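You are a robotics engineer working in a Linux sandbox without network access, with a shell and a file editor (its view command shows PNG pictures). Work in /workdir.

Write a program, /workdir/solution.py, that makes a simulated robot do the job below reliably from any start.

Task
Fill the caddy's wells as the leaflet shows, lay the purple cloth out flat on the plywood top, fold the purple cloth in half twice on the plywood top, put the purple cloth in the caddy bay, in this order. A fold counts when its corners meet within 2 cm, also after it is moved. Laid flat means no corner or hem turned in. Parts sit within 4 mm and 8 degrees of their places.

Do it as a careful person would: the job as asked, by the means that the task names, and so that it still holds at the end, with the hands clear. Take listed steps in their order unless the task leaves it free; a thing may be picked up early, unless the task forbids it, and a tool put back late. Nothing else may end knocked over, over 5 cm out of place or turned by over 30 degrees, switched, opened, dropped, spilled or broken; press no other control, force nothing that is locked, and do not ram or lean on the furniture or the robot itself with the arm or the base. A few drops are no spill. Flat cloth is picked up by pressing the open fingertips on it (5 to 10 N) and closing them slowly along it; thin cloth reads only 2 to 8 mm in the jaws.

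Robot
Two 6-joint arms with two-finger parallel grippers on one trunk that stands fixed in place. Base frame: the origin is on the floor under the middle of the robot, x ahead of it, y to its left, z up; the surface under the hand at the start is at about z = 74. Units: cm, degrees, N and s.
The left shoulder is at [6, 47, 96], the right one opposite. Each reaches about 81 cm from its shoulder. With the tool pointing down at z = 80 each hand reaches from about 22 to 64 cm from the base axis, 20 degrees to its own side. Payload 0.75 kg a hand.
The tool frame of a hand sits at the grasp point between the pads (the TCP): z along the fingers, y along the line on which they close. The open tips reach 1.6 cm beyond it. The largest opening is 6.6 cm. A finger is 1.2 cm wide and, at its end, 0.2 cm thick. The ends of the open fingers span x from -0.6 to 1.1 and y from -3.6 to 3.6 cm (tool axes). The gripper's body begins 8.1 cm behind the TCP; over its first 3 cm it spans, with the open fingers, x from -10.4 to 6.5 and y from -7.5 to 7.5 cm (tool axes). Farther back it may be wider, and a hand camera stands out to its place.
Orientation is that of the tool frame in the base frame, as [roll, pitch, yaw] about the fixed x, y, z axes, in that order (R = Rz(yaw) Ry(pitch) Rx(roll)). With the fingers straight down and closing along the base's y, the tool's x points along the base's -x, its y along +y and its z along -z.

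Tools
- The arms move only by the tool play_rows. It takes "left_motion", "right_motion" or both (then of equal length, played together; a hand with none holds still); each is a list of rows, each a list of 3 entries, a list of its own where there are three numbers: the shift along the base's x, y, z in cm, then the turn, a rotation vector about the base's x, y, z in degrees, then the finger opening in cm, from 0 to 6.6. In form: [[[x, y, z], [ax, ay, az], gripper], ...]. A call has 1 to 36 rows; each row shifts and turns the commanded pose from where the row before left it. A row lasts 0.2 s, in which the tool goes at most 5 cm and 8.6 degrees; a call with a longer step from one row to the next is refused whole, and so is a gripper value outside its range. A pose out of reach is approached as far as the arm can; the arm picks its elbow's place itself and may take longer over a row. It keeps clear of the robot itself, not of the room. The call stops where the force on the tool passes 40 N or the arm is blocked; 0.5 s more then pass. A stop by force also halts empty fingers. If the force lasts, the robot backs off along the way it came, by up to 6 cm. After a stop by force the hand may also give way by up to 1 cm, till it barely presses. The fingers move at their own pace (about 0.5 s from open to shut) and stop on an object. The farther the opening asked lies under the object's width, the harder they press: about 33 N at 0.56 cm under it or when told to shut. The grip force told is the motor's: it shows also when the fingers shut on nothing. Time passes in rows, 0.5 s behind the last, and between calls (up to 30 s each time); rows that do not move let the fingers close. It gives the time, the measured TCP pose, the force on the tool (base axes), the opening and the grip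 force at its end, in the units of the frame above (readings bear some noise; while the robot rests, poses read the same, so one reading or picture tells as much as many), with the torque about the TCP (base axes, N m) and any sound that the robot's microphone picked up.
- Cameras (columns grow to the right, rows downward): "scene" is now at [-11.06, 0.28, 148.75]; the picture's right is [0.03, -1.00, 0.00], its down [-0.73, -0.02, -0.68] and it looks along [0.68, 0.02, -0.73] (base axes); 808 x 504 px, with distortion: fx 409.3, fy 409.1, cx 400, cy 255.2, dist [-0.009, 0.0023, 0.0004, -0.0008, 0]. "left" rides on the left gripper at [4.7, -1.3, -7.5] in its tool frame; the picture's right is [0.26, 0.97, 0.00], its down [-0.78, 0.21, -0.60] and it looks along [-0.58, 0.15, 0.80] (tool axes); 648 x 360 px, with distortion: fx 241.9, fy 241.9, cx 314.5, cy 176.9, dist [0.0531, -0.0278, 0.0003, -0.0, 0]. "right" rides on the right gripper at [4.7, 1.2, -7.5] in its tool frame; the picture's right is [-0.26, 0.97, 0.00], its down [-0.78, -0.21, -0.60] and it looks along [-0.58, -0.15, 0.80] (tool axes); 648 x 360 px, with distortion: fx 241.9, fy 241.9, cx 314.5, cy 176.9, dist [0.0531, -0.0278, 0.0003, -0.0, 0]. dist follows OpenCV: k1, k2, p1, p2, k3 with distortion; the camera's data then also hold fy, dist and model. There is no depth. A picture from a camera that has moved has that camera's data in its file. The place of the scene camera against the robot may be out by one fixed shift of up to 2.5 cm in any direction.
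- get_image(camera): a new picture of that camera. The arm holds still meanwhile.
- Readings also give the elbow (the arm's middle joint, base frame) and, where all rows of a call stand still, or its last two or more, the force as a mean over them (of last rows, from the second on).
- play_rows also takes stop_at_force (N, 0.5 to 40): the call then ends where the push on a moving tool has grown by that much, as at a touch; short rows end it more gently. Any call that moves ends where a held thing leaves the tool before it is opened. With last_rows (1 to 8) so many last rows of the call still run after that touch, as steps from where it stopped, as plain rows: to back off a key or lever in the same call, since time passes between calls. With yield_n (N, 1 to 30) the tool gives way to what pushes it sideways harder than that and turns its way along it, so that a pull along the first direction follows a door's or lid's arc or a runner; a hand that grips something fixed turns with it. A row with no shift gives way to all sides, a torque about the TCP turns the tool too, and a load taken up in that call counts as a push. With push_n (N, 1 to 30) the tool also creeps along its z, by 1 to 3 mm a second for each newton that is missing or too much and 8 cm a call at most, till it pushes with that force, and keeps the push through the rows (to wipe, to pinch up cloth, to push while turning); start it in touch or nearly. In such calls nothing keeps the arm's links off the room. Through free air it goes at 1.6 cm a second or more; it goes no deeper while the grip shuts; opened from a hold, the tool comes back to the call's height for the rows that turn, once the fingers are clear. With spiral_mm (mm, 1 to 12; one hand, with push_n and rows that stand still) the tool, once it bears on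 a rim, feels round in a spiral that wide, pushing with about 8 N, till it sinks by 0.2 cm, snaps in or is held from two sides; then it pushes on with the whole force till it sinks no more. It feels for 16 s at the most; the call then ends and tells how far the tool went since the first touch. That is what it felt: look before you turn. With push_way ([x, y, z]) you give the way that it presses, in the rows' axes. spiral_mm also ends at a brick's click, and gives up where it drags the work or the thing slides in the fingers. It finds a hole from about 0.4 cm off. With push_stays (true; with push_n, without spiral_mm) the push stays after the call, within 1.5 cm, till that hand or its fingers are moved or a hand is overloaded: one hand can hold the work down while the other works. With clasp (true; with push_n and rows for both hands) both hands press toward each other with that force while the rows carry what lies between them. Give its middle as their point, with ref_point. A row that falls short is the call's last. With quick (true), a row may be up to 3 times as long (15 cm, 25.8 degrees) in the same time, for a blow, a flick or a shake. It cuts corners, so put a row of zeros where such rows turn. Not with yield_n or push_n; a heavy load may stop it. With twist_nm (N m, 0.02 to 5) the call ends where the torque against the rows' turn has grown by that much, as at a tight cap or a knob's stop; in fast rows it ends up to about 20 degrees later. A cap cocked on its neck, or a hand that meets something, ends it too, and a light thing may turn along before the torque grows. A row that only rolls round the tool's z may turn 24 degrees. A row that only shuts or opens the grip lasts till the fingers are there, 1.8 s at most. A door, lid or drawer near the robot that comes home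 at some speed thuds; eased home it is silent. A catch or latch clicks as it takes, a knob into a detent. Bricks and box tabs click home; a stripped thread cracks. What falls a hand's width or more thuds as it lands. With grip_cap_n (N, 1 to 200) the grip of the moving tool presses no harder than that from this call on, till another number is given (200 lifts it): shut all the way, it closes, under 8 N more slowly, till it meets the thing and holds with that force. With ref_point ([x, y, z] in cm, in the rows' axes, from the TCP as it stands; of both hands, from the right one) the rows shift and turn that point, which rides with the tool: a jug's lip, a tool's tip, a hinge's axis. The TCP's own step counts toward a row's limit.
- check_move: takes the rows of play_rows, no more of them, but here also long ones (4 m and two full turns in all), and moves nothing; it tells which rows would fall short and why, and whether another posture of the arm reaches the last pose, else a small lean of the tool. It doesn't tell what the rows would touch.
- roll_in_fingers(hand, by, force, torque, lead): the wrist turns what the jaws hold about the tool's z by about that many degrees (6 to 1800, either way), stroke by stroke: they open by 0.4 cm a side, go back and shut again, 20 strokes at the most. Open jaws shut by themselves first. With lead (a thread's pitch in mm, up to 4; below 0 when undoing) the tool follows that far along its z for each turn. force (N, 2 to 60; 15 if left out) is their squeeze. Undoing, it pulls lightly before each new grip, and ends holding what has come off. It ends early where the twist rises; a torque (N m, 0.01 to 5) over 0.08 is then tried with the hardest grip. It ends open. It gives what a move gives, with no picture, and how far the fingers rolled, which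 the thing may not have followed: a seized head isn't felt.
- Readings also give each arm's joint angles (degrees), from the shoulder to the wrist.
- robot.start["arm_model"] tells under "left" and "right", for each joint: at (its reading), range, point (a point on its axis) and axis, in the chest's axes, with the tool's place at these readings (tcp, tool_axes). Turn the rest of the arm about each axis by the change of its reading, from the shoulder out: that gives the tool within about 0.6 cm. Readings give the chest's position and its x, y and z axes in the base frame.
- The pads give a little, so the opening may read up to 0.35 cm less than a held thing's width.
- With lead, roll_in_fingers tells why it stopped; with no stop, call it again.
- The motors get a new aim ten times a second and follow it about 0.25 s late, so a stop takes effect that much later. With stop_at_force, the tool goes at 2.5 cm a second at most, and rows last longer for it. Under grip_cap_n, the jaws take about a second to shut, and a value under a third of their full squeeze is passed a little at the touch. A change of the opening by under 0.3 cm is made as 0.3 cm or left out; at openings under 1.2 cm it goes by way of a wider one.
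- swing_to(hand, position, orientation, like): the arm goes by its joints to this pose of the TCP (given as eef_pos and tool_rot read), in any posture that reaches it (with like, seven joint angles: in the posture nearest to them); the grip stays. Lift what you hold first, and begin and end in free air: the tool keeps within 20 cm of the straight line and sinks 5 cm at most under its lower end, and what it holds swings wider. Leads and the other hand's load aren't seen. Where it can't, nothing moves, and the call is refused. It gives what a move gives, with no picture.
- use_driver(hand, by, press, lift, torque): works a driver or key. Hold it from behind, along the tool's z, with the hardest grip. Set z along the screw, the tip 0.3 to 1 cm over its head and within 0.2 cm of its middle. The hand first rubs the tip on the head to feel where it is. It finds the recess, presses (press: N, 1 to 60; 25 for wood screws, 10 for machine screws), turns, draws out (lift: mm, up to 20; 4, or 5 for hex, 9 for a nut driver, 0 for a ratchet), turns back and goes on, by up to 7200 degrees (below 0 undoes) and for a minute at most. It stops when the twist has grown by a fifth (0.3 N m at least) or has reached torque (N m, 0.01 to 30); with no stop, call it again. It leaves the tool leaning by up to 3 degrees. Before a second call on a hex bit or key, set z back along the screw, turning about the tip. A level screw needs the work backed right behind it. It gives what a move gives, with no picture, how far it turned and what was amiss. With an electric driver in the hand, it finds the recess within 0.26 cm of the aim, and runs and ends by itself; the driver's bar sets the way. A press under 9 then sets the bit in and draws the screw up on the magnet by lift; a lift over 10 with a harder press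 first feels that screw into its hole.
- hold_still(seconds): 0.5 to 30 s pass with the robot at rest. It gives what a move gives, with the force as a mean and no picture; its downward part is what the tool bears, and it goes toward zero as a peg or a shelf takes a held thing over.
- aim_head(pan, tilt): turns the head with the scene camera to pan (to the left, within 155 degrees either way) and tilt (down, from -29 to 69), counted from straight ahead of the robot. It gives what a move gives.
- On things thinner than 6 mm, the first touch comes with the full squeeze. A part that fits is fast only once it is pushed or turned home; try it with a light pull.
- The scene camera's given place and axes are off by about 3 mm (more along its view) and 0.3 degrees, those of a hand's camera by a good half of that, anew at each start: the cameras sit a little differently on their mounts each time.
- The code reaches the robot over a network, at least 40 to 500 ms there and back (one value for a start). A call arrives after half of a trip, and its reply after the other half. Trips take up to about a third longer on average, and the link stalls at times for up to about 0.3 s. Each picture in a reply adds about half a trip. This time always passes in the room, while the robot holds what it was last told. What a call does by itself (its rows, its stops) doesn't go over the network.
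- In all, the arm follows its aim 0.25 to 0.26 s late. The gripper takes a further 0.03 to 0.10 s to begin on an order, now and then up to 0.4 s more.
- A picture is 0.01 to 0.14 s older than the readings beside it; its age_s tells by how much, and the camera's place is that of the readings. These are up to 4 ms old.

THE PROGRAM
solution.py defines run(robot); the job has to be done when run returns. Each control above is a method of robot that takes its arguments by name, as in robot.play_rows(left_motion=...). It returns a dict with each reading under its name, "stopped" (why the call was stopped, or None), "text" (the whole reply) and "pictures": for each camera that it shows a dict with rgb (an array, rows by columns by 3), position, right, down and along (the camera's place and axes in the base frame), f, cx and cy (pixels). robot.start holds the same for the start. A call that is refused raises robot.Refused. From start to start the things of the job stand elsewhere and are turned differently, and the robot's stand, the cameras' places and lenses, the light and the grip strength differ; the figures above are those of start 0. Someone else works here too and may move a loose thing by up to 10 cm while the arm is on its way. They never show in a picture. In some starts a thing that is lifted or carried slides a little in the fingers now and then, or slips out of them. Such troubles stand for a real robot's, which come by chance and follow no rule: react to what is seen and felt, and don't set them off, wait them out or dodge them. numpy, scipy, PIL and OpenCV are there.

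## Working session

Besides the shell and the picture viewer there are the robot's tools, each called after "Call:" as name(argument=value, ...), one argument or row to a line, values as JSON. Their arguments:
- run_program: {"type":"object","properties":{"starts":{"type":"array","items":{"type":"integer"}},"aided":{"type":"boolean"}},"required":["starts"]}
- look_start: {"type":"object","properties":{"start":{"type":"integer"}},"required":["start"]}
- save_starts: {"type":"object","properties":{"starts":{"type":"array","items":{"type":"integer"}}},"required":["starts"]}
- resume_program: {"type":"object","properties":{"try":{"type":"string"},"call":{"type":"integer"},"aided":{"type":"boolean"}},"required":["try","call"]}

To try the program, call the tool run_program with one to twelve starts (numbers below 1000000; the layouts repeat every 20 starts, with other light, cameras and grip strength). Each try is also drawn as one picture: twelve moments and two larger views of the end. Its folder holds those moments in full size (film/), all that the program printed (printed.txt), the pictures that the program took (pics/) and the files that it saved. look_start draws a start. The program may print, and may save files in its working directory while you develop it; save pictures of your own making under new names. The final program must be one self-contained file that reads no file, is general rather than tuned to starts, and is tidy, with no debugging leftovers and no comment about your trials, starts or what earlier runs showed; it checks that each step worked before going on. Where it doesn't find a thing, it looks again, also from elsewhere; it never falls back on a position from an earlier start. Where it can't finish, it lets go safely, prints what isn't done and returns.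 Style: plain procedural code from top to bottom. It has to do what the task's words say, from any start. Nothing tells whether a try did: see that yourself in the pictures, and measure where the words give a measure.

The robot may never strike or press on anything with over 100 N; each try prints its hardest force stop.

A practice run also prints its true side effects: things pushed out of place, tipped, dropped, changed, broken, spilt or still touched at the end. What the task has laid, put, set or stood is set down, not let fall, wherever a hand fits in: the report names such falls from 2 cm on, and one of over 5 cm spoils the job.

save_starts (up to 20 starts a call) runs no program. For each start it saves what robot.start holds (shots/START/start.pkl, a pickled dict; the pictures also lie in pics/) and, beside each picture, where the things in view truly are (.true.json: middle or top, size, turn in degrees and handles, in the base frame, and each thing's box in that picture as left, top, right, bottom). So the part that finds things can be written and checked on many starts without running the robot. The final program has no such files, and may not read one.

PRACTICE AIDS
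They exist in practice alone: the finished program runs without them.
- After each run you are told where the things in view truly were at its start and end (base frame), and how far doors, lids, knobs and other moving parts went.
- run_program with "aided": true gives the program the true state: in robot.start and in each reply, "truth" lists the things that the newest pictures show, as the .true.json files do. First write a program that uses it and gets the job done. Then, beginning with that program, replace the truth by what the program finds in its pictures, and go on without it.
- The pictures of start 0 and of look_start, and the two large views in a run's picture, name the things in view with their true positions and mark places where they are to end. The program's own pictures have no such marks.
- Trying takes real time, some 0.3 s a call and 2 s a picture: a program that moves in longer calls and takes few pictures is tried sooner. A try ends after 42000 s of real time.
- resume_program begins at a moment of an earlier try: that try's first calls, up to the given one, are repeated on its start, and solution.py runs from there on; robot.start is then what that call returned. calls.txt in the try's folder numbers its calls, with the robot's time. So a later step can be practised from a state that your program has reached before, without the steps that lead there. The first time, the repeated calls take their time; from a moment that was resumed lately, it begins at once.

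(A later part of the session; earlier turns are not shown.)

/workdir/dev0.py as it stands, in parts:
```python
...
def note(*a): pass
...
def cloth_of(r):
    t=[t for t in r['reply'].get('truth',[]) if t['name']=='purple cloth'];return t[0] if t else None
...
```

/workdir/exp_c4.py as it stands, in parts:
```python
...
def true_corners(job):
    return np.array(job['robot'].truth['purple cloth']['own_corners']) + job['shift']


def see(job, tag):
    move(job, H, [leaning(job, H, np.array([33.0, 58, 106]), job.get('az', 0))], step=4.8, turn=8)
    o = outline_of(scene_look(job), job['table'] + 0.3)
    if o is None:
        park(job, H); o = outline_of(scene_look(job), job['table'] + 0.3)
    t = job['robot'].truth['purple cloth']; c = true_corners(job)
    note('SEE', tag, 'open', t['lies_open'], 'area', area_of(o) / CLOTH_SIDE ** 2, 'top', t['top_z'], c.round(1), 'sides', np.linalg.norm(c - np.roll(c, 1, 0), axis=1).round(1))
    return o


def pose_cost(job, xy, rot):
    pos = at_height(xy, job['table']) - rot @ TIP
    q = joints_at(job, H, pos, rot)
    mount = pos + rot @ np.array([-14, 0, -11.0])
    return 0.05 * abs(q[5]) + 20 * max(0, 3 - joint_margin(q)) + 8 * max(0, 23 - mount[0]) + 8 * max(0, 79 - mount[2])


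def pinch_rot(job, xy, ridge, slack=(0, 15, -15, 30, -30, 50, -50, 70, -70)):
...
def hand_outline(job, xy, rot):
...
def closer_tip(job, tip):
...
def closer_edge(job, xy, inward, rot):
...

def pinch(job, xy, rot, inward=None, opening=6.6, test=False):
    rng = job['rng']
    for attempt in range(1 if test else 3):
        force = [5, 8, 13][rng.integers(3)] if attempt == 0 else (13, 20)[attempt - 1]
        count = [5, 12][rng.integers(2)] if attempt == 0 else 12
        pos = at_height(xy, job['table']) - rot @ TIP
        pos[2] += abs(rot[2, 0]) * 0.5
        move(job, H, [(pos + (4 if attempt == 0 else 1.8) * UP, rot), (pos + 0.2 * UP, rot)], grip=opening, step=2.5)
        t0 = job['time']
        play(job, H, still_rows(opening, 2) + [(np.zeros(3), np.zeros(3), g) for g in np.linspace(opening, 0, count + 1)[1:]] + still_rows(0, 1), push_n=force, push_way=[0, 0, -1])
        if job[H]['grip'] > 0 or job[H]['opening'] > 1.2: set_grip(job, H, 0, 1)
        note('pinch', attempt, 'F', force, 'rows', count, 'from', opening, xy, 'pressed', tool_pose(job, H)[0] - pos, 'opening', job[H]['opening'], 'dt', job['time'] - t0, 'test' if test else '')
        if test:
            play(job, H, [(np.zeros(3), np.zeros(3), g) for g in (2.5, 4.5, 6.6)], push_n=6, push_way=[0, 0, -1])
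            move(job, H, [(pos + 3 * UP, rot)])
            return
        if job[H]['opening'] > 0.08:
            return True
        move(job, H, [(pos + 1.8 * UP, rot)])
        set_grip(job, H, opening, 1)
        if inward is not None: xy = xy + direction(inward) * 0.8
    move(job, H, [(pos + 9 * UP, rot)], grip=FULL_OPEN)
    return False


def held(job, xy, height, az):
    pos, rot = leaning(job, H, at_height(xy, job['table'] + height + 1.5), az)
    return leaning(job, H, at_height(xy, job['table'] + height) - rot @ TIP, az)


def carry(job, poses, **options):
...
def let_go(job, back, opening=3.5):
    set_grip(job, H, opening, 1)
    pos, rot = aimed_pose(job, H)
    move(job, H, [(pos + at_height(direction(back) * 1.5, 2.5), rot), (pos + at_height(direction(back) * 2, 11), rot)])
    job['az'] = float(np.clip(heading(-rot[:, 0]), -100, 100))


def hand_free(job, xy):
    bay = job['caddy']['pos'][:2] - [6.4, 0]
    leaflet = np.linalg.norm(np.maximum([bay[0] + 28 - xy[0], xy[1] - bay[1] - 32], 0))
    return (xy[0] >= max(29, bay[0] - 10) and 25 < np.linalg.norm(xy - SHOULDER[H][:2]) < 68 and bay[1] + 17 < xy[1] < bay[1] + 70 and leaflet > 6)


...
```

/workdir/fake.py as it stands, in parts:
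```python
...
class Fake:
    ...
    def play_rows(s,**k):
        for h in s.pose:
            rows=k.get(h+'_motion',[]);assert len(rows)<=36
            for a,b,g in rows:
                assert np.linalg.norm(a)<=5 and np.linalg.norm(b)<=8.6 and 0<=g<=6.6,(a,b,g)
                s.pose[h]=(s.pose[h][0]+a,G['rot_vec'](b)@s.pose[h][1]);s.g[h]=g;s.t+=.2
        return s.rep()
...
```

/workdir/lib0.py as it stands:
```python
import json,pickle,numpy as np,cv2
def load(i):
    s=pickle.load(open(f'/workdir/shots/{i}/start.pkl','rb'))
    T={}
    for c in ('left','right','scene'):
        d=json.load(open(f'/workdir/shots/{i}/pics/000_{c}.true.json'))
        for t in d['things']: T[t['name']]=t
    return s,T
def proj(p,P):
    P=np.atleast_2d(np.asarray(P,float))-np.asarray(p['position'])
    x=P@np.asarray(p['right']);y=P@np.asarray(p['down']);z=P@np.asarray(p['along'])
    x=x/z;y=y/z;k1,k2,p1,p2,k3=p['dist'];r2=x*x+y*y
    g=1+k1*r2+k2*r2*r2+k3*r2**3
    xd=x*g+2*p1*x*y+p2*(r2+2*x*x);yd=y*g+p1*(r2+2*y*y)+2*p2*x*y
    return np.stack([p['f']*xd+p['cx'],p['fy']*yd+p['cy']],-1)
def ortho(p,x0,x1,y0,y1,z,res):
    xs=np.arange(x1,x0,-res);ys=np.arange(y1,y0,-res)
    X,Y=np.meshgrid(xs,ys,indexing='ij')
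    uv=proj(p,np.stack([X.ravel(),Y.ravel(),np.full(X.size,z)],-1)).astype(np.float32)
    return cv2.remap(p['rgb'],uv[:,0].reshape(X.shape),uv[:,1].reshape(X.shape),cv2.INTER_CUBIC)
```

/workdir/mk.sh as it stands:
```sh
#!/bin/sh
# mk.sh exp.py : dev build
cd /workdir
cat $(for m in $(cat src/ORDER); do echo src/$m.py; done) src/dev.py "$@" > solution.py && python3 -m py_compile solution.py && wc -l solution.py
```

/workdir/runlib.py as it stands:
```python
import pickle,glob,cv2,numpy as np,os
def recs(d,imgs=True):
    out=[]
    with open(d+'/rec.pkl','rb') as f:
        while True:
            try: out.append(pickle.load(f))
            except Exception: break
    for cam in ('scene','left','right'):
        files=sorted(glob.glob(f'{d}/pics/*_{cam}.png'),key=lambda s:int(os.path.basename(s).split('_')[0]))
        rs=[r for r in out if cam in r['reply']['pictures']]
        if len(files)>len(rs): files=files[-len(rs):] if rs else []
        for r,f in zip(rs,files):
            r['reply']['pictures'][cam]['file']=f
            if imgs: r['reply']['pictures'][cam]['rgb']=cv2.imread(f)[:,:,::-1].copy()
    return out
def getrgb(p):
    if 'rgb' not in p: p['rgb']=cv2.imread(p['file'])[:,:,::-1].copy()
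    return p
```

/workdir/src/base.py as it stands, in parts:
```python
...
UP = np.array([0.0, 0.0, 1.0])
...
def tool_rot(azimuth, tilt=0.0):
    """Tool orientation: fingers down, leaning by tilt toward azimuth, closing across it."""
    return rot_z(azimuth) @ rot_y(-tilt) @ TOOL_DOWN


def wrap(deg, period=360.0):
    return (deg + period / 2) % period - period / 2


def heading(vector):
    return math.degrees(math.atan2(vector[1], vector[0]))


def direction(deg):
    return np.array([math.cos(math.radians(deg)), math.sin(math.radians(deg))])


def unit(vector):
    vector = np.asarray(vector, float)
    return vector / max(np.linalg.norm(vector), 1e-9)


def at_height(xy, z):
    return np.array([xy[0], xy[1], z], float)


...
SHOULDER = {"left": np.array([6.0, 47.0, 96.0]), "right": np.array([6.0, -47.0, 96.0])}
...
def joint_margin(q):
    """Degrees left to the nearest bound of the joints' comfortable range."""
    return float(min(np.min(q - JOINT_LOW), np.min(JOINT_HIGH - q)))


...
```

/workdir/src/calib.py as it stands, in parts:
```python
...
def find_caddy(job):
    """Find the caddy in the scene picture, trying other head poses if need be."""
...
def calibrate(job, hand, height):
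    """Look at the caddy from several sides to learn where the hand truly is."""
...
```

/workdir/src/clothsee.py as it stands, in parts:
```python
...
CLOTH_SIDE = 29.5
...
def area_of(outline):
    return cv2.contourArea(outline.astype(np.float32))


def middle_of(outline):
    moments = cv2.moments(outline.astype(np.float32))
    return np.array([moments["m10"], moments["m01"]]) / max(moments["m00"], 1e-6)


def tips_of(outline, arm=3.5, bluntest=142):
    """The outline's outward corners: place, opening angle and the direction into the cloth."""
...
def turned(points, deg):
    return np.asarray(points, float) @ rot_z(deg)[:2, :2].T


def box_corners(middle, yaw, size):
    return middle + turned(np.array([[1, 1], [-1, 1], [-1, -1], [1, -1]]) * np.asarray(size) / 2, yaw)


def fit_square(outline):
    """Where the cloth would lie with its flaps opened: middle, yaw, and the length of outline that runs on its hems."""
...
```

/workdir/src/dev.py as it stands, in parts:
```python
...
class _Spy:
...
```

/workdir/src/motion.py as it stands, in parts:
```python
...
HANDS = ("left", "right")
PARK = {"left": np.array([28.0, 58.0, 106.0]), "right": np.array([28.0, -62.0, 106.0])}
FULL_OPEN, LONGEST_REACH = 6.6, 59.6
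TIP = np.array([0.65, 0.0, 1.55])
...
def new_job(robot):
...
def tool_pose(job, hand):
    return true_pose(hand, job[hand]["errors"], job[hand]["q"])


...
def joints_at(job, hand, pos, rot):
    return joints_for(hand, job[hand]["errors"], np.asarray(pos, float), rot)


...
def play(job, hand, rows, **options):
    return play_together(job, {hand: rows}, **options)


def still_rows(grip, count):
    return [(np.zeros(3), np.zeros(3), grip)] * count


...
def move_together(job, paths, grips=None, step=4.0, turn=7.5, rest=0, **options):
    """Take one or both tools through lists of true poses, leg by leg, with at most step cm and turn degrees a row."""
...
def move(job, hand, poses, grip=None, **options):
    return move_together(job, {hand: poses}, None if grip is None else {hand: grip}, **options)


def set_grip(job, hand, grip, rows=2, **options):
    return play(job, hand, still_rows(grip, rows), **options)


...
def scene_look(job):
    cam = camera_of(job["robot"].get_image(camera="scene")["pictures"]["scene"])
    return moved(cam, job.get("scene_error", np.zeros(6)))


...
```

View /workdir/tmp/a.png

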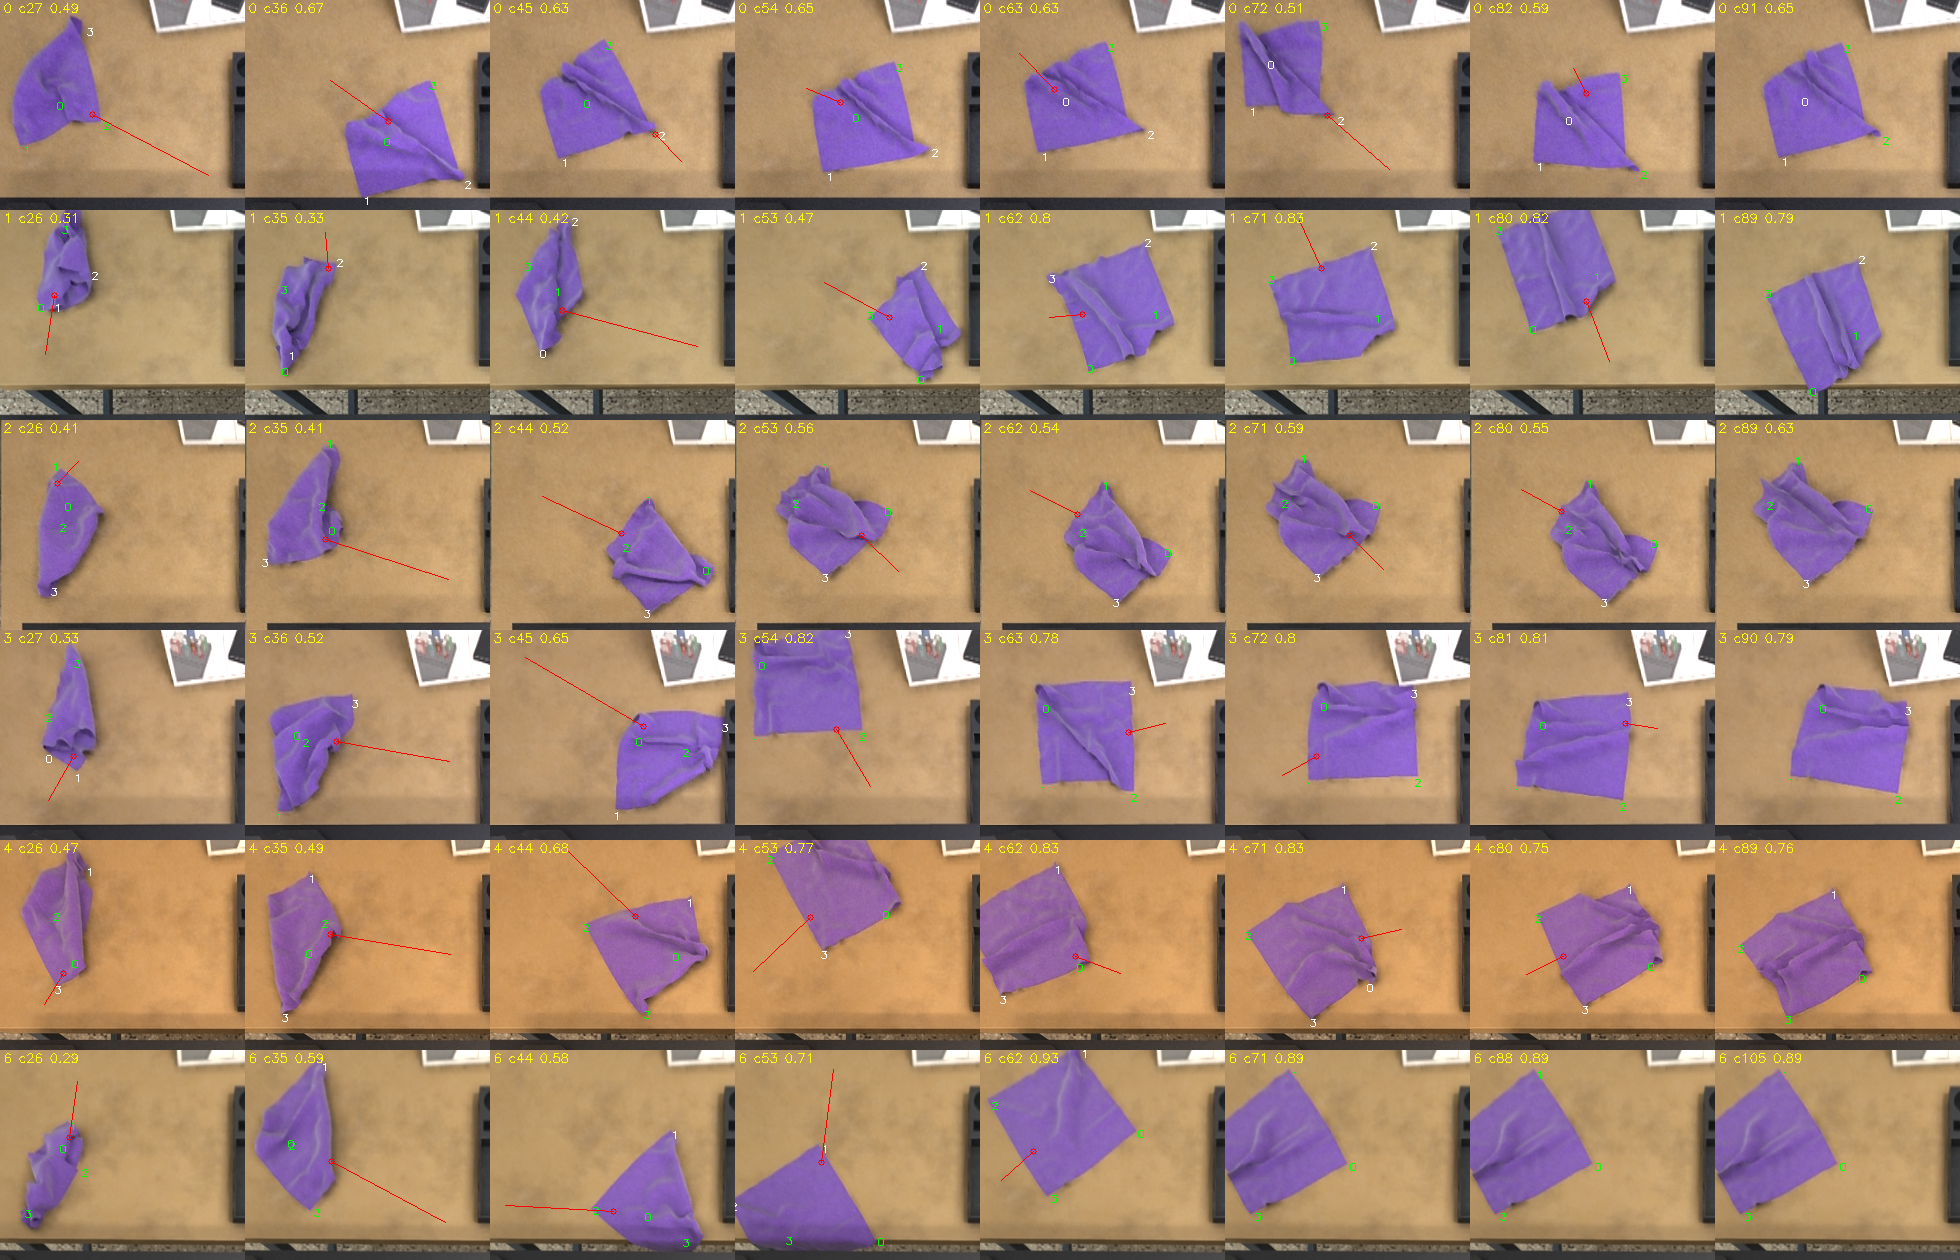

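```bash
cd /workdir && grep -v "sighting\|closer\|caddy\|state" runs/009_start8/log.txt | cut -c1-170 | tail -9; grep "pinch 0" runs/009_start6/log.txt | tail -2 | cut -c1-150; python3 tv.py 8 245 009_start5:0:8 009_start7:1: 009_start8:0: 009_start9:1:
```

```text
[35 80 604] SEE 1 open 0.58 area 0.57 top 77.5 [[45.1, 51.4, 74.1], [69.4, 45.8, 76.6], [56.0, 62.2, 74.1], [35.6, 51.7, 74.2]] sides [9.5, 25.1, 21.3, 22.9]
[37 84 615] drag [45.07, 44.39] way -117 need 38 room 35.0 tip []
[39 90 670] pinch 0 F 13 rows 5 from 6.6 [45.07, 44.39] pressed [0.2, -0.64, 0.05] opening 0.43 dt 4.1 
[40 94 722] carried 0.4
[44 101 774] SEE 2 open 0.58 area 0.6 top 76.5 [[26.5, 21.7, 74.1], [51.7, 18.9, 75.7], [32.2, 38.6, 74.1], [24.1, 17.9, 67.1]] sides [8.3, 25.4, 27.8, 23.3]
[44 101 774] gap [35.66, -2.46] mirror [30.53, 26.23] true [26.54, 21.66, 74.1]
[46 107 788] drag [33.1, 34.18] way 95.21 need 38.09 room 30.0 tip [101.69950101387235]
[48 118 879] pinch 0 F 8 rows 5 from 6.6 [33.1, 34.18] pressed [-0.22, 0.22, 0.06] opening 0.29 dt 8.3 
[49 121 915] carried 0.29
[75 165 1282] pinch 0 F 5 rows 12 from 6.6 [53.76, 60.04] pressed [-1.08, -0.27, -5.3] opening 0.0 dt 3.6 
[92 195 1386] pinch 0 F 13 rows 12 from 6.6 [53.76, 60.03] pressed [-0.12, -0.06, -7.74] opening 0.0 dt 3.6 
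```

View /workdir/tmp/a.png

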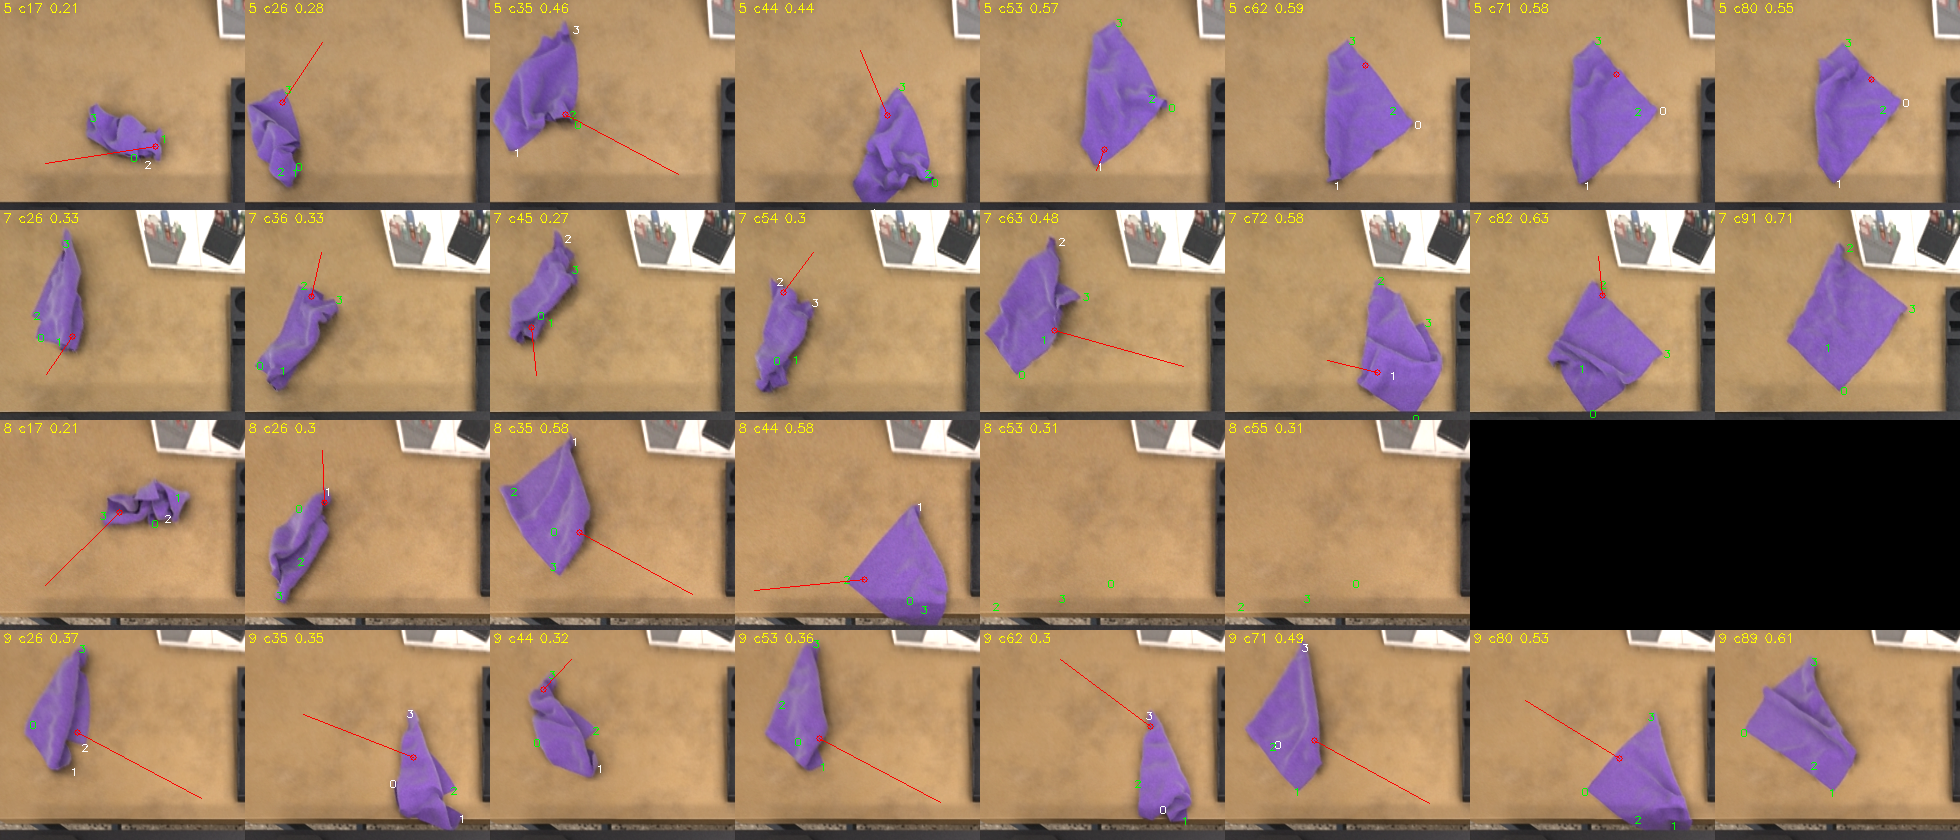

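```bash
cd /workdir && grep -h "SEE" runs/009_start*/log.txt | awk '$7>0.77' | sed 's/.*open/open/; s/\[\[.*\]\]//' | cut -c1-120; grep -h "SEE" runs/00[89]_start*/log.txt | sed 's/.*sides//' | tr -d '[],' | tr ' ' '\n' | sort -n | tail -12 | tr '\n' ' '
python3 - <<'E'
from dev0 import *
R=recs('runs/009_start6',False)
print(cloth_of(R[62]))
E
```

```text
open 0.8 area 0.79 top 77.3  sides [26.5, 22.9, 19.7, 27.9]
open 0.83 area 0.82 top 77.0  sides [22.3, 25.7, 19.5, 29.1]
open 0.82 area 0.82 top 76.7  sides [28.3, 22.4, 21.0, 25.9]
open 0.79 area 0.78 top 76.5  sides [29.0, 18.9, 20.6, 26.7]
open 0.82 area 0.83 top 76.5  sides [24.8, 20.5, 29.0, 28.1]
open 0.78 area 0.78 top 76.7  sides [23.9, 22.0, 24.8, 28.8]
open 0.8 area 0.82 top 76.5  sides [24.4, 21.7, 29.3, 24.1]
open 0.81 area 0.82 top 76.8  sides [24.2, 19.1, 28.8, 28.4]
open 0.79 area 0.81 top 76.6  sides [22.8, 21.5, 29.2, 24.2]
open 0.83 area 0.84 top 77.0  sides [22.4, 27.2, 28.8, 22.9]
open 0.83 area 0.83 top 76.8  sides [18.0, 27.3, 28.8, 29.1]
open 0.93 area 0.97 top 76.6  sides [29.2, 26.3, 28.0, 29.7]
open 0.89 area 0.91 top 76.9  sides [28.8, 29.1, 29.6, 22.9]
open 0.89 area 0.91 top 76.9  sides [28.8, 29.1, 29.6, 22.9]
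open 0.89 area 0.91 top 76.9  sides [28.8, 29.1, 29.6, 22.9]
29.1 29.2 29.2 29.3 29.3 29.4 29.4 29.4 29.6 29.6 29.6 29.7 {'name': 'purple cloth', 'centre': [56.3, 30.1, 74.3], 'corners': [[75.0, 25.5, 76.5], [61.2, 49.8, 74.2], [36.1, 34.0, 74.1], [53.5, 10.6, 74.2]], 'top_z': 76.6, 'own_corners': [[53.5, 10.6, 74.2], [75.0, 25.5, 76.5], [61.2, 49.8, 74.2], [36.1, 34.0, 74.1]], 'lies_open': 0.93}
```

```bash
cd /workdir && sed -i 's/^CLOTH_SIDE = .*/CLOTH_SIDE = 30.0/' src/clothsee.py && python3 - <<'E'
s=open('exp_c4.py').read()
head=s[:s.index('def pinch(job')]
mid=s[s.index('def held('):s.index('def hand_free')]
body='''def pinch(job, xy_for, rot, openings):
    for attempt, opening in enumerate(openings):
        xy = xy_for(opening)
        pos = at_height(xy, job['table']) - rot @ TIP
        pos[2] += abs(rot[2, 0]) * 0.5
        move(job, H, [(pos + (4 if attempt == 0 else 1.8) * UP, rot), (pos + 0.2 * UP, rot)], grip=opening, step=2.5)
        t0 = job['time']
        play(job, H, still_rows(opening, 2) + [(np.zeros(3), np.zeros(3), g) for g in np.linspace(opening, 0, 6)[1:]] + still_rows(0, 1), push_n=6, push_way=[0, 0, -1])
        if job[H]['grip'] > 0 or job[H]['opening'] > 1.2: set_grip(job, H, 0, 1)
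        note('pinch', attempt, 'from', opening, xy, 'pressed', tool_pose(job, H)[0] - pos, 'opening', job[H]['opening'], 'dt', job['time'] - t0)
        if job[H]['opening'] > 0.08:
            return xy
        move(job, H, [(pos + 1.8 * UP, rot)])
        set_grip(job, H, FULL_OPEN, 1)
    move(job, H, [(pos + 9 * UP, rot)], grip=FULL_OPEN)
    return None


def bay_of(job):
    return job['caddy']['pos'][:2] - [6.4, 0]


def hand_free(job, xy):
    bay = bay_of(job)
    leaflet = np.linalg.norm(np.maximum([bay[0] + 28 - xy[0], xy[1] - bay[1] - 32], 0))
    return (xy[0] >= max(29, bay[0] - 11) and 25 < np.linalg.norm(xy - SHOULDER[H][:2]) < 68 and bay[1] + 17 < xy[1] < bay[1] + 71 and leaflet > 5)


def outside(job, o):
    x, y = (o - bay_of(job)).T
    return np.max([np.maximum(-13.6, 21 - bay_of(job)[0]) - x, y - 74, np.minimum(11 - y, 23 - x), np.minimum(x - 31, 32 - y)])


def room(job, o, xy, way, need):
    limit = max(outside(job, o) + 0.3, 1.0)
    free = [d for d in np.arange(0, need + 0.1, 1.0) if hand_free(job, xy + direction(way) * d) and outside(job, o + direction(way) * d) <= limit]
    return max(free, default=0.0)


def hang_lay(job, tip, reverse):
    tip = closer_tip(job, tip)
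    rot, az = pinch_rot(job, tip['xy'] + direction(tip['inward']) * 3, tip['inward'])
    xy = pinch(job, lambda g: tip['xy'] + direction(tip['inward']) * (g / 2 + 0.5), rot, (4.2, 5.4, 6.6))
    if xy is None: return None
    bay = bay_of(job)
    mid = np.array([np.clip(bay[0] + 9, 46, 53), bay[1] + (44 if job['top'] else 59)])
    way = 0
    az2 = wrap((0 if reverse else 180) + az - tip['inward'])
    if abs(az2) > 90:
        way = 180; az2 = wrap(az2 + 180)
    end = mid + direction(way) * 17.5
    start = end - direction(way) * 41
    if job['shake']:
        at = np.array([45, mid[1] - 8])
        carry(job, [held(job, xy, 16, az), held(job, at, 40, az2)], step=4.2, rest=2)
        scene_look(job); note('hang', true_corners(job).round(0))
        up = np.array([-3, 0, 11.0]); z = np.zeros(3)
        play(job, H, [(d, z, 0) for d in (up, z, -up, z, up, z, -up, z, z, z)], quick=True)
        scene_look(job); note('shaken', true_corners(job).round(0))
    low = 4 if reverse else 1
    poses = [held(job, xy, 16, az)] * (not job['shake']) + [held(job, start, 39, az2), held(job, end - direction(way) * 3, low + 2, az2), held(job, end, low, az2)]
    note('lay', way, reverse, end, az, az2, [round(joint_margin(joints_at(job, H, *p))) for p in poses])
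    ok = carry(job, poses, step=4.2)
    let_go(job, way)
    return (end, way) if ok else None


def leading_point(job, o, start, way, mode):
    rel = turned(o - start, -way)
    lead = np.argmax(rel[:, 0] - 1.0 * np.abs(rel[:, 1]))
    tips = [k for k in tips_of(o, 3.5, 112) if np.linalg.norm(k['xy'] - o[lead]) < 5 and abs(wrap(k['inward'] - way - 180)) < 50]
    return tips[0] if tips else {'xy': o[lead], 'inward': way + 180, 'angle': 180}


def drag(job, o, tip, way, need, mode):
    way = max((way + d for d in (0, 6, -6, 12, -12, 20, -20, 30, -30)), key=lambda w: room(job, o, tip['xy'] + direction(tip['inward']) * 3, w, need) - 0.25 * abs(w - way))
    if tip['angle'] < 180:
        tip = closer_tip(job, tip)
    else:
        tip = dict(tip, xy=closer_edge(job, tip['xy'], tip['inward'], pinch_rot(job, tip['xy'], way)[0]))
    inward = direction(tip['inward'])
    if mode == 'pinch':
        rot, az = pinch_rot(job, tip['xy'] + inward * 3.5, tip['inward'] + 90)
        xy = pinch(job, lambda g: tip['xy'] + inward * (g / 2 + (1.2 if tip['angle'] < 180 else 0.6)), rot, (5.2, 6.6))
        if xy is None: return
        length = room(job, o, xy, way, need)
        note('drag', mode, xy, 'way', way, 'need', need, 'room', length, 'tip', tip['angle'])
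        end = xy + direction(way) * length
        carry(job, [held(job, xy + direction(way) * min(3, length), 1.5, az), held(job, end, 1.2, az)], step=2.5, rest=1)
        let_go(job, way)
    else:
        opening = 0 if mode == 'shut' else 3.0
        xy = tip['xy'] + inward * (3.2 if tip['angle'] < 180 else 2.2)
        rot, az = pinch_rot(job, xy, way)
        length = room(job, o, xy, way, need)
        note('drag', mode, xy, 'way', way, 'need', need, 'room', length, 'tip', tip['angle'])
        end = xy + direction(way) * length
        a, b = held(job, xy, 0.3, az), held(job, end, 0.3, az)
        move(job, H, [(a[0] + 4 * UP, a[1]), a], grip=opening, step=2.5)
        t0 = job['time']
        move(job, H, [a, a, b], step=2.2, rest=1, push_n=job['force'], push_way=[0, 0, -1])
        note('slid', tool_pose(job, H)[0] - b[0], job['time'] - t0)
        pos, rot = tool_pose(job, H)
        move(job, H, [(pos + 10 * UP, rot)])


def flip(job, corner):
    n = unit(corner['goal'] - corner['near']); d = corner['depth']; way = heading(n)
    at = corner['near'] - n * max(d - 5, d / 2)
    rot, az = pinch_rot(job, at, way + 90)
    hand_outline(job, at, rot)
    note('flip', at, corner['goal'], d, true_corners(job).round(0))
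    xy = pinch(job, lambda g: at, rot, (4.6, 6.0))
    if xy is None: return
    goal = corner['goal'] - n * 1.0
    span = np.linalg.norm(goal - xy)
    carry(job, [held(job, xy + (goal - xy) * 0.25, 0.35 * span, az), held(job, xy + (goal - xy) * 0.7, 0.4 * span, az), held(job, goal, 4.5, az)], step=2.5, rest=1)
    let_go(job, way)


def square_of(o):
    middle, yaw, support = fit_square(o)
    gap = np.linalg.norm(o[::2, None] - o[None, ::2], axis=2)
    i, j = np.unravel_index(np.argmax(gap), gap.shape)
    if support < 42:
        middle, yaw = (o[2 * i] + o[2 * j]) / 2, heading(o[2 * i] - o[2 * j]) + 45
    corners = []
    tips = tips_of(o, 3.5, 108)
    for goal in box_corners(middle, yaw, (CLOTH_SIDE, CLOTH_SIDE)):
        near = o[np.argmin(np.linalg.norm(o - goal, axis=1))]
        own = [k for k in tips if np.linalg.norm(k['xy'] - near) < 2.5 and abs(wrap(k['inward'] - heading(middle - goal))) < 35]
        depth = np.linalg.norm(goal - near) * (cv2.pointPolygonTest(o.astype(np.float32), tuple(goal.tolist()), False) < 0)
        corners.append({'goal': goal, 'near': near, 'depth': depth, 'tip': own[0] if own else None})
    note('square', 'support', support, 'long', gap.max(), [(round(c['depth'], 1), c['tip'] is not None) for c in corners])
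    return middle, yaw, corners


def fold(job, middle, ways, length, mode):
    T = job['table']
    options = []
    for way in ways:
        edge = middle - direction(way) * length / 2
        far = middle + direction(way) * length / 2
        for az in (way + 90, way - 90):
            for t in (0, 10, -10, 20, -20):
                options.append((pose_cost(job, edge, tool_rot(az, t)) + pose_cost(job, far, tool_rot(az, t)) + abs(t), way, az, t))
    cost, way, az, t = min(options)
    u = direction(way)
    edge = closer_edge(job, middle - u * length / 2, way, tool_rot(az, t))
    outer = (0.5, -0.6)[mode]
    note('fold mode', mode, 'way', way, 'cost', cost, az, t, edge, 'high', job['high'])
    xy = pinch(job, lambda g: edge + u * (g / 2 + outer), tool_rot(az, t), (5.0, 6.6))
    if xy is None: return
    h = job['high']
    poses = [held(job, edge + u * s, z, az) for s, z in ((6, 0.55 * h), (11, h), (18, h), (length - 5, 0.7 * h), (length - 1.5, 2.5))]
    carry(job, poses[:3], step=2); scene_look(job); note('halfway', true_corners(job).round(1))
    carry(job, poses[3:], step=2, rest=1); scene_look(job); note('before release', true_corners(job).round(1))
    let_go(job, way)
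    return way


def run(robot):
    robot = _Spy(robot)
    job = new_job(robot)
    code = int(round(robot.truth['purple cloth']['centre'][0] * 10 + robot.truth['purple cloth']['centre'][1] * 10))
    mode, job['top'], job['shake'], job['force'], job['high'] = VARIANTS.get(code, ('open', False, True, 5, 9))
    note('variant', code, VARIANTS.get(code))
    move_together(job, {h: [(PARK[h], tool_rot(0))] for h in HANDS}, step=4.8, turn=8)
    find_caddy(job)
    bay = np.array(robot.truth['caddy bay']['top'])
    job['shift'] = job['caddy']['pos'] - (bay + [6.4, 0, -0.4])
    calibrate(job, H, 92)
    o = see(job, 'start')
    last = None; lays = 0; flat = False; flips = 0
    for action in range(9):
        share = area_of(o) / CLOTH_SIDE ** 2
        middle, yaw, corners = square_of(o)
        flaps = [c for c in corners if c['tip'] is None and c['depth'] > 2]
        if robot.truth['purple cloth']['lies_open'] > 0.955 and not flaps:
            flat = True; break
        if share < 0.36 or lays < 2:
            anchor = middle_of(o) + [-3, -3] if last is None else last[0]
            tip = max(tips_of(o), key=lambda k: np.linalg.norm(k['xy'] - anchor) - k['angle'] / 30)
            last = hang_lay(job, tip, job['top'] and lays > 0)
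            lays += last is not None
        elif flaps and job['top'] and flips < 4:
            flip(job, max(flaps, key=lambda c: c['depth'])); flips += 1
        elif flaps:
            plans = []
            for c in flaps:
                way = heading(c['near'] - c['goal']); need = 2 * c['depth'] + 11
                tip = leading_point(job, o, c['near'], way, mode)
                have = max(room(job, o, tip['xy'] + direction(tip['inward']) * 3, way + d, need) - 0.25 * abs(d) for d in (0, 12, -12, 25, -25))
                plans.append((have / need + c['depth'] / 40, have, need, way, tip))
            _, have, need, way, tip = max(plans, key=lambda p: p[0])
            if have < 0.45 * need:
                way += 180
                drag(job, o, leading_point(job, o, middle_of(o), way, mode), way, need - have, mode)
            else:
                drag(job, o, tip, way, need, mode)
        else:
            c = max([c for c in corners if c['tip']], key=lambda c: c['depth'] + room(job, o, c['tip']['xy'] + direction(c['tip']['inward']) * 3, c['tip']['inward'] + 180, 8) / 3)
            drag(job, o, c['tip'], c['tip']['inward'] + 180, c['depth'] + 6, mode)
        o = see(job, action)
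        if o is None: return
    else:
        flat = robot.truth['purple cloth']['lies_open'] > 0.9
    if flat:
        middle, yaw, _ = fit_square(o)
        note('flat sides', np.ptp(turned(o, -yaw), axis=0))
        way = fold(job, middle, [yaw + 90 * k for k in range(4)], CLOTH_SIDE, code % 2)
        o = see(job, 'fold1')
        if way is not None:
            rel = turned(o, -way); m = turned((rel.max(0) + rel.min(0)) / 2, way)
            hand_outline(job, m + direction(way) * 6, pinch_rot(job, m, way)[0])
            fold(job, m, [way + 90, way - 90], CLOTH_SIDE, 1)
            o = see(job, 'fold2')
            hand_outline(job, middle_of(o), pinch_rot(job, middle_of(o), way)[0])
'''
import lib0,pickle,numpy as np
V=[('open',0,1,5,9),('shut',0,1,5,6),('pinch',0,1,5,9),('open',1,1,5,6),('open',0,0,8,9),('shut',0,1,3,9),('pinch',0,1,5,6),('shut',1,1,5,9),('open',0,1,3,6),('pinch',0,0,5,9),('pinch',1,0,5,9),('shut',0,0,8,6)]
from runlib import recs
D={}
for i,v in enumerate(V):
    t=[t for t in recs('runs/008_start%d'%i,False)[0]['reply']['truth'] if t['name']=='purple cloth'][0]['centre']
    D[int(round(t[0]*10+t[1]*10))]=v
print(D,len(D))
open('exp_c5.py','w').write(head.replace("    t = job['robot'].truth","    if o is None: return None\n    t = job['robot'].truth")+mid+body+'\n\nVARIANTS = %r\n'%D)
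E
./mk.sh exp_c5.py; sed -i 's/assert np.linalg.norm(a)<=5 and np.linalg.norm(b)<=8.6/assert np.linalg.norm(a)<=5*(3 if k.get("quick") else 1) and np.linalg.norm(b)<=8.6*(3 if k.get("quick") else 1)/' fake.py; for d in 009_start1 009_start4 009_start3 009_start6 009_start2; do timeout 250 python3 fake.py $d 2>&1 | tail -5; grep "lay\|drag\|flip\|fold\|vari" /tmp/log.txt | cut -c1-140 | head -12; done
```

```text
{735: ('open', 0, 1, 5, 9), 749: ('shut', 0, 1, 5, 6), 825: ('pinch', 0, 1, 5, 9), 658: ('open', 1, 1, 5, 6), 787: ('open', 0, 0, 8, 9), 702: ('shut', 0, 1, 3, 9), 534: ('pinch', 0, 1, 5, 6), 588: ('shut', 1, 1, 5, 9), 800: ('open', 0, 1, 3, 6), 698: ('pinch', 0, 0, 5, 9), 778: ('pinch', 1, 0, 5, 9), 827: ('shut', 0, 0, 8, 6)} 12
1285 solution.py
[0 0 0] variant 749 ('shut', 0, 1, 5, 6)
[25 26 2] lay 0 0 [70.5, 49.63] -3.28 -0.0 [15, 5, 3]
[38 41 2] lay 180 0 [35.5, 49.63] -18.19 0.0 [9, 23, 16]
[45 51 2] drag shut [45.44, 21.09] way 246.13 need 13.2 room 13.0 tip 107.91
[52 60 2] drag shut [54.98, 31.01] way 235.81 need 21.71 room 21.0 tip 180
[59 68 3] drag shut [51.62, 46.94] way 35.7 need 29.94 room 25.0 tip 96.23
[66 77 3] drag shut [56.78, 42.15] way 35.7 need 29.94 room 20.0 tip 82.23
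[73 85 3] drag shut [51.62, 46.94] way 35.7 need 29.94 room 25.0 tip 96.23
[80 94 3] drag shut [51.62, 46.94] way 35.7 need 29.94 room 25.0 tip 96.23
[87 103 3] drag shut [51.62, 46.94] way 35.7 need 29.94 room 25.0 tip 96.23
[0 0 0] variant 787 ('open', 0, 0, 8, 9)
[21 22 2] lay 0 0 [65.89, 53.4] 13.8 -0.0 [41, 14, 8, 5]
[30 34 2] lay 180 0 [30.89, 53.4] -16.21 0.0 [46, 3, 17, 10]
[37 44 2] drag open [51.0, 44.97] way -85.03 need 38.84 room 33.0 tip 113.33
[44 57 2] drag open [54.7, 27.18] way 40.64 need 29.32 room 25.0 tip 180
[51 67 2] drag open [58.74, 26.9] way 256.22 need 11.8 room 7.0 tip 107.76
[58 75 3] drag open [53.22, 41.63] way -91.48 need 17.24 room 17.0 tip 180
[65 84 3] drag open [46.6, 31.15] way 274.11 need 19.36 room 19.0 tip 180
[72 92 3] drag open [59.89, 25.76] way 341.15 need 11.69 room 2.0 tip 80.89
[79 99 3] drag open [46.31, 57.8] way 82.87 need 10.63 room 7.0 tip 97.64
[0 0 0] variant 658 ('open', 1, 1, 5, 6)
[25 27 2] lay 0 False [63.5, 39.18] 20.64 0.0 [10, 14, 5]
[38 42 2] lay 0 True [63.5, 39.18] -48.29 0.0 [10, 17, 7]
[45 51 2] drag open [58.47, 41.6] way 411.98 need 12.1 room 12.0 tip 99.35
[52 58 2] flip [53.27, 48.35] [63.65, 53.86] 7.84 [[48.0, 29.0, 74.0], [28.0, 35.0, 74.0], [45.0, 16.0, 74.0], [51.0, 6.0, 75.0]]
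[61 66 2] flip [57.73, 38.7] [66.46, 43.95] 6.79 [[68.0, 62.0, 74.0], [48.0, 64.0, 74.0], [49.0, 35.0, 74.0], [77.0, 39.0, 75.0]]
[70 75 3] flip [57.73, 38.7] [66.46, 43.95] 6.79 [[57.0, 51.0, 74.0], [35.0, 52.0, 74.0], [33.0, 27.0, 74.0], [61.0, 28.0, 75.0]]
[79 83 3] flip [57.73, 38.7] [66.46, 43.95] 6.79 [[57.0, 42.0, 74.0], [36.0, 46.0, 74.0], [37.0, 17.0, 74.0], [61.0, 18.0, 74.0]]
[88 93 3] drag open [58.76, 39.32] way 37.06 need 18.58 room 18.0 tip 180
[95 102 3] drag open [58.76, 39.32] way 37.06 need 18.58 room 18.0 tip 180
[0 0 0] variant 534 ('pinch', 0, 1, 5, 6)
[25 32 2] lay 180 0 [30.47, 39.83] -109.91 0.0 [9, 19, 12]
[38 50 2] lay 0 0 [65.47, 39.83] -95.02 0.0 [12, 6, 4]
[47 63 2] drag pinch [49.05, 47.52] way 88.15 need 10.7 room 0.0 tip 134.94
[56 73 2] drag pinch [50.49, 55.07] way 88.76 need 11.1 room 0.0 tip 102.71
[65 83 2] drag pinch [50.56, 55.09] way 88.35 need 10.68 room 0.0 tip 102.76
[74 93 3] drag pinch [50.56, 55.09] way 88.35 need 10.68 room 0.0 tip 102.76
[83 103 3] drag pinch [49.96, 54.45] way 88.35 need 10.68 room 0.0 tip 89.12
[92 113 3] drag pinch [50.56, 55.09] way 88.35 need 10.68 room 0.0 tip 102.76
[101 123 3] drag pinch [50.56, 55.09] way 88.35 need 10.68 room 0.0 tip 102.76
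[0 0 0] variant 825 ('pinch', 0, 1, 5, 9)
[25 27 1] lay 0 0 [63.5, 57.93] 88.46 0.0 [13, 9, 3]
[38 44 2] lay 180 0 [28.5, 57.93] 33.71 0.0 [7, 19, 13]
[47 57 2] drag pinch [61.66, 50.77] way 10.56 need 16.86 room 12.0 tip 180
[56 67 2] drag pinch [38.33, 45.18] way 109.37 need 18.89 room 18.0 tip 180
[65 77 2] drag pinch [52.16, 60.93] way 91.24 need 16.65 room 9.0 tip 80.83
[74 88 3] drag pinch [52.18, 59.58] way 91.24 need 16.65 room 10.0 tip 106.24
[83 99 3] drag pinch [52.24, 60.87] way 91.24 need 16.65 room 9.0 tip 83.07
[92 110 3] drag pinch [52.18, 59.58] way 91.24 need 16.65 room 10.0 tip 106.24
[101 120 3] drag pinch [52.18, 59.58] way 91.24 need 16.65 room 10.0 tip 106.24
```

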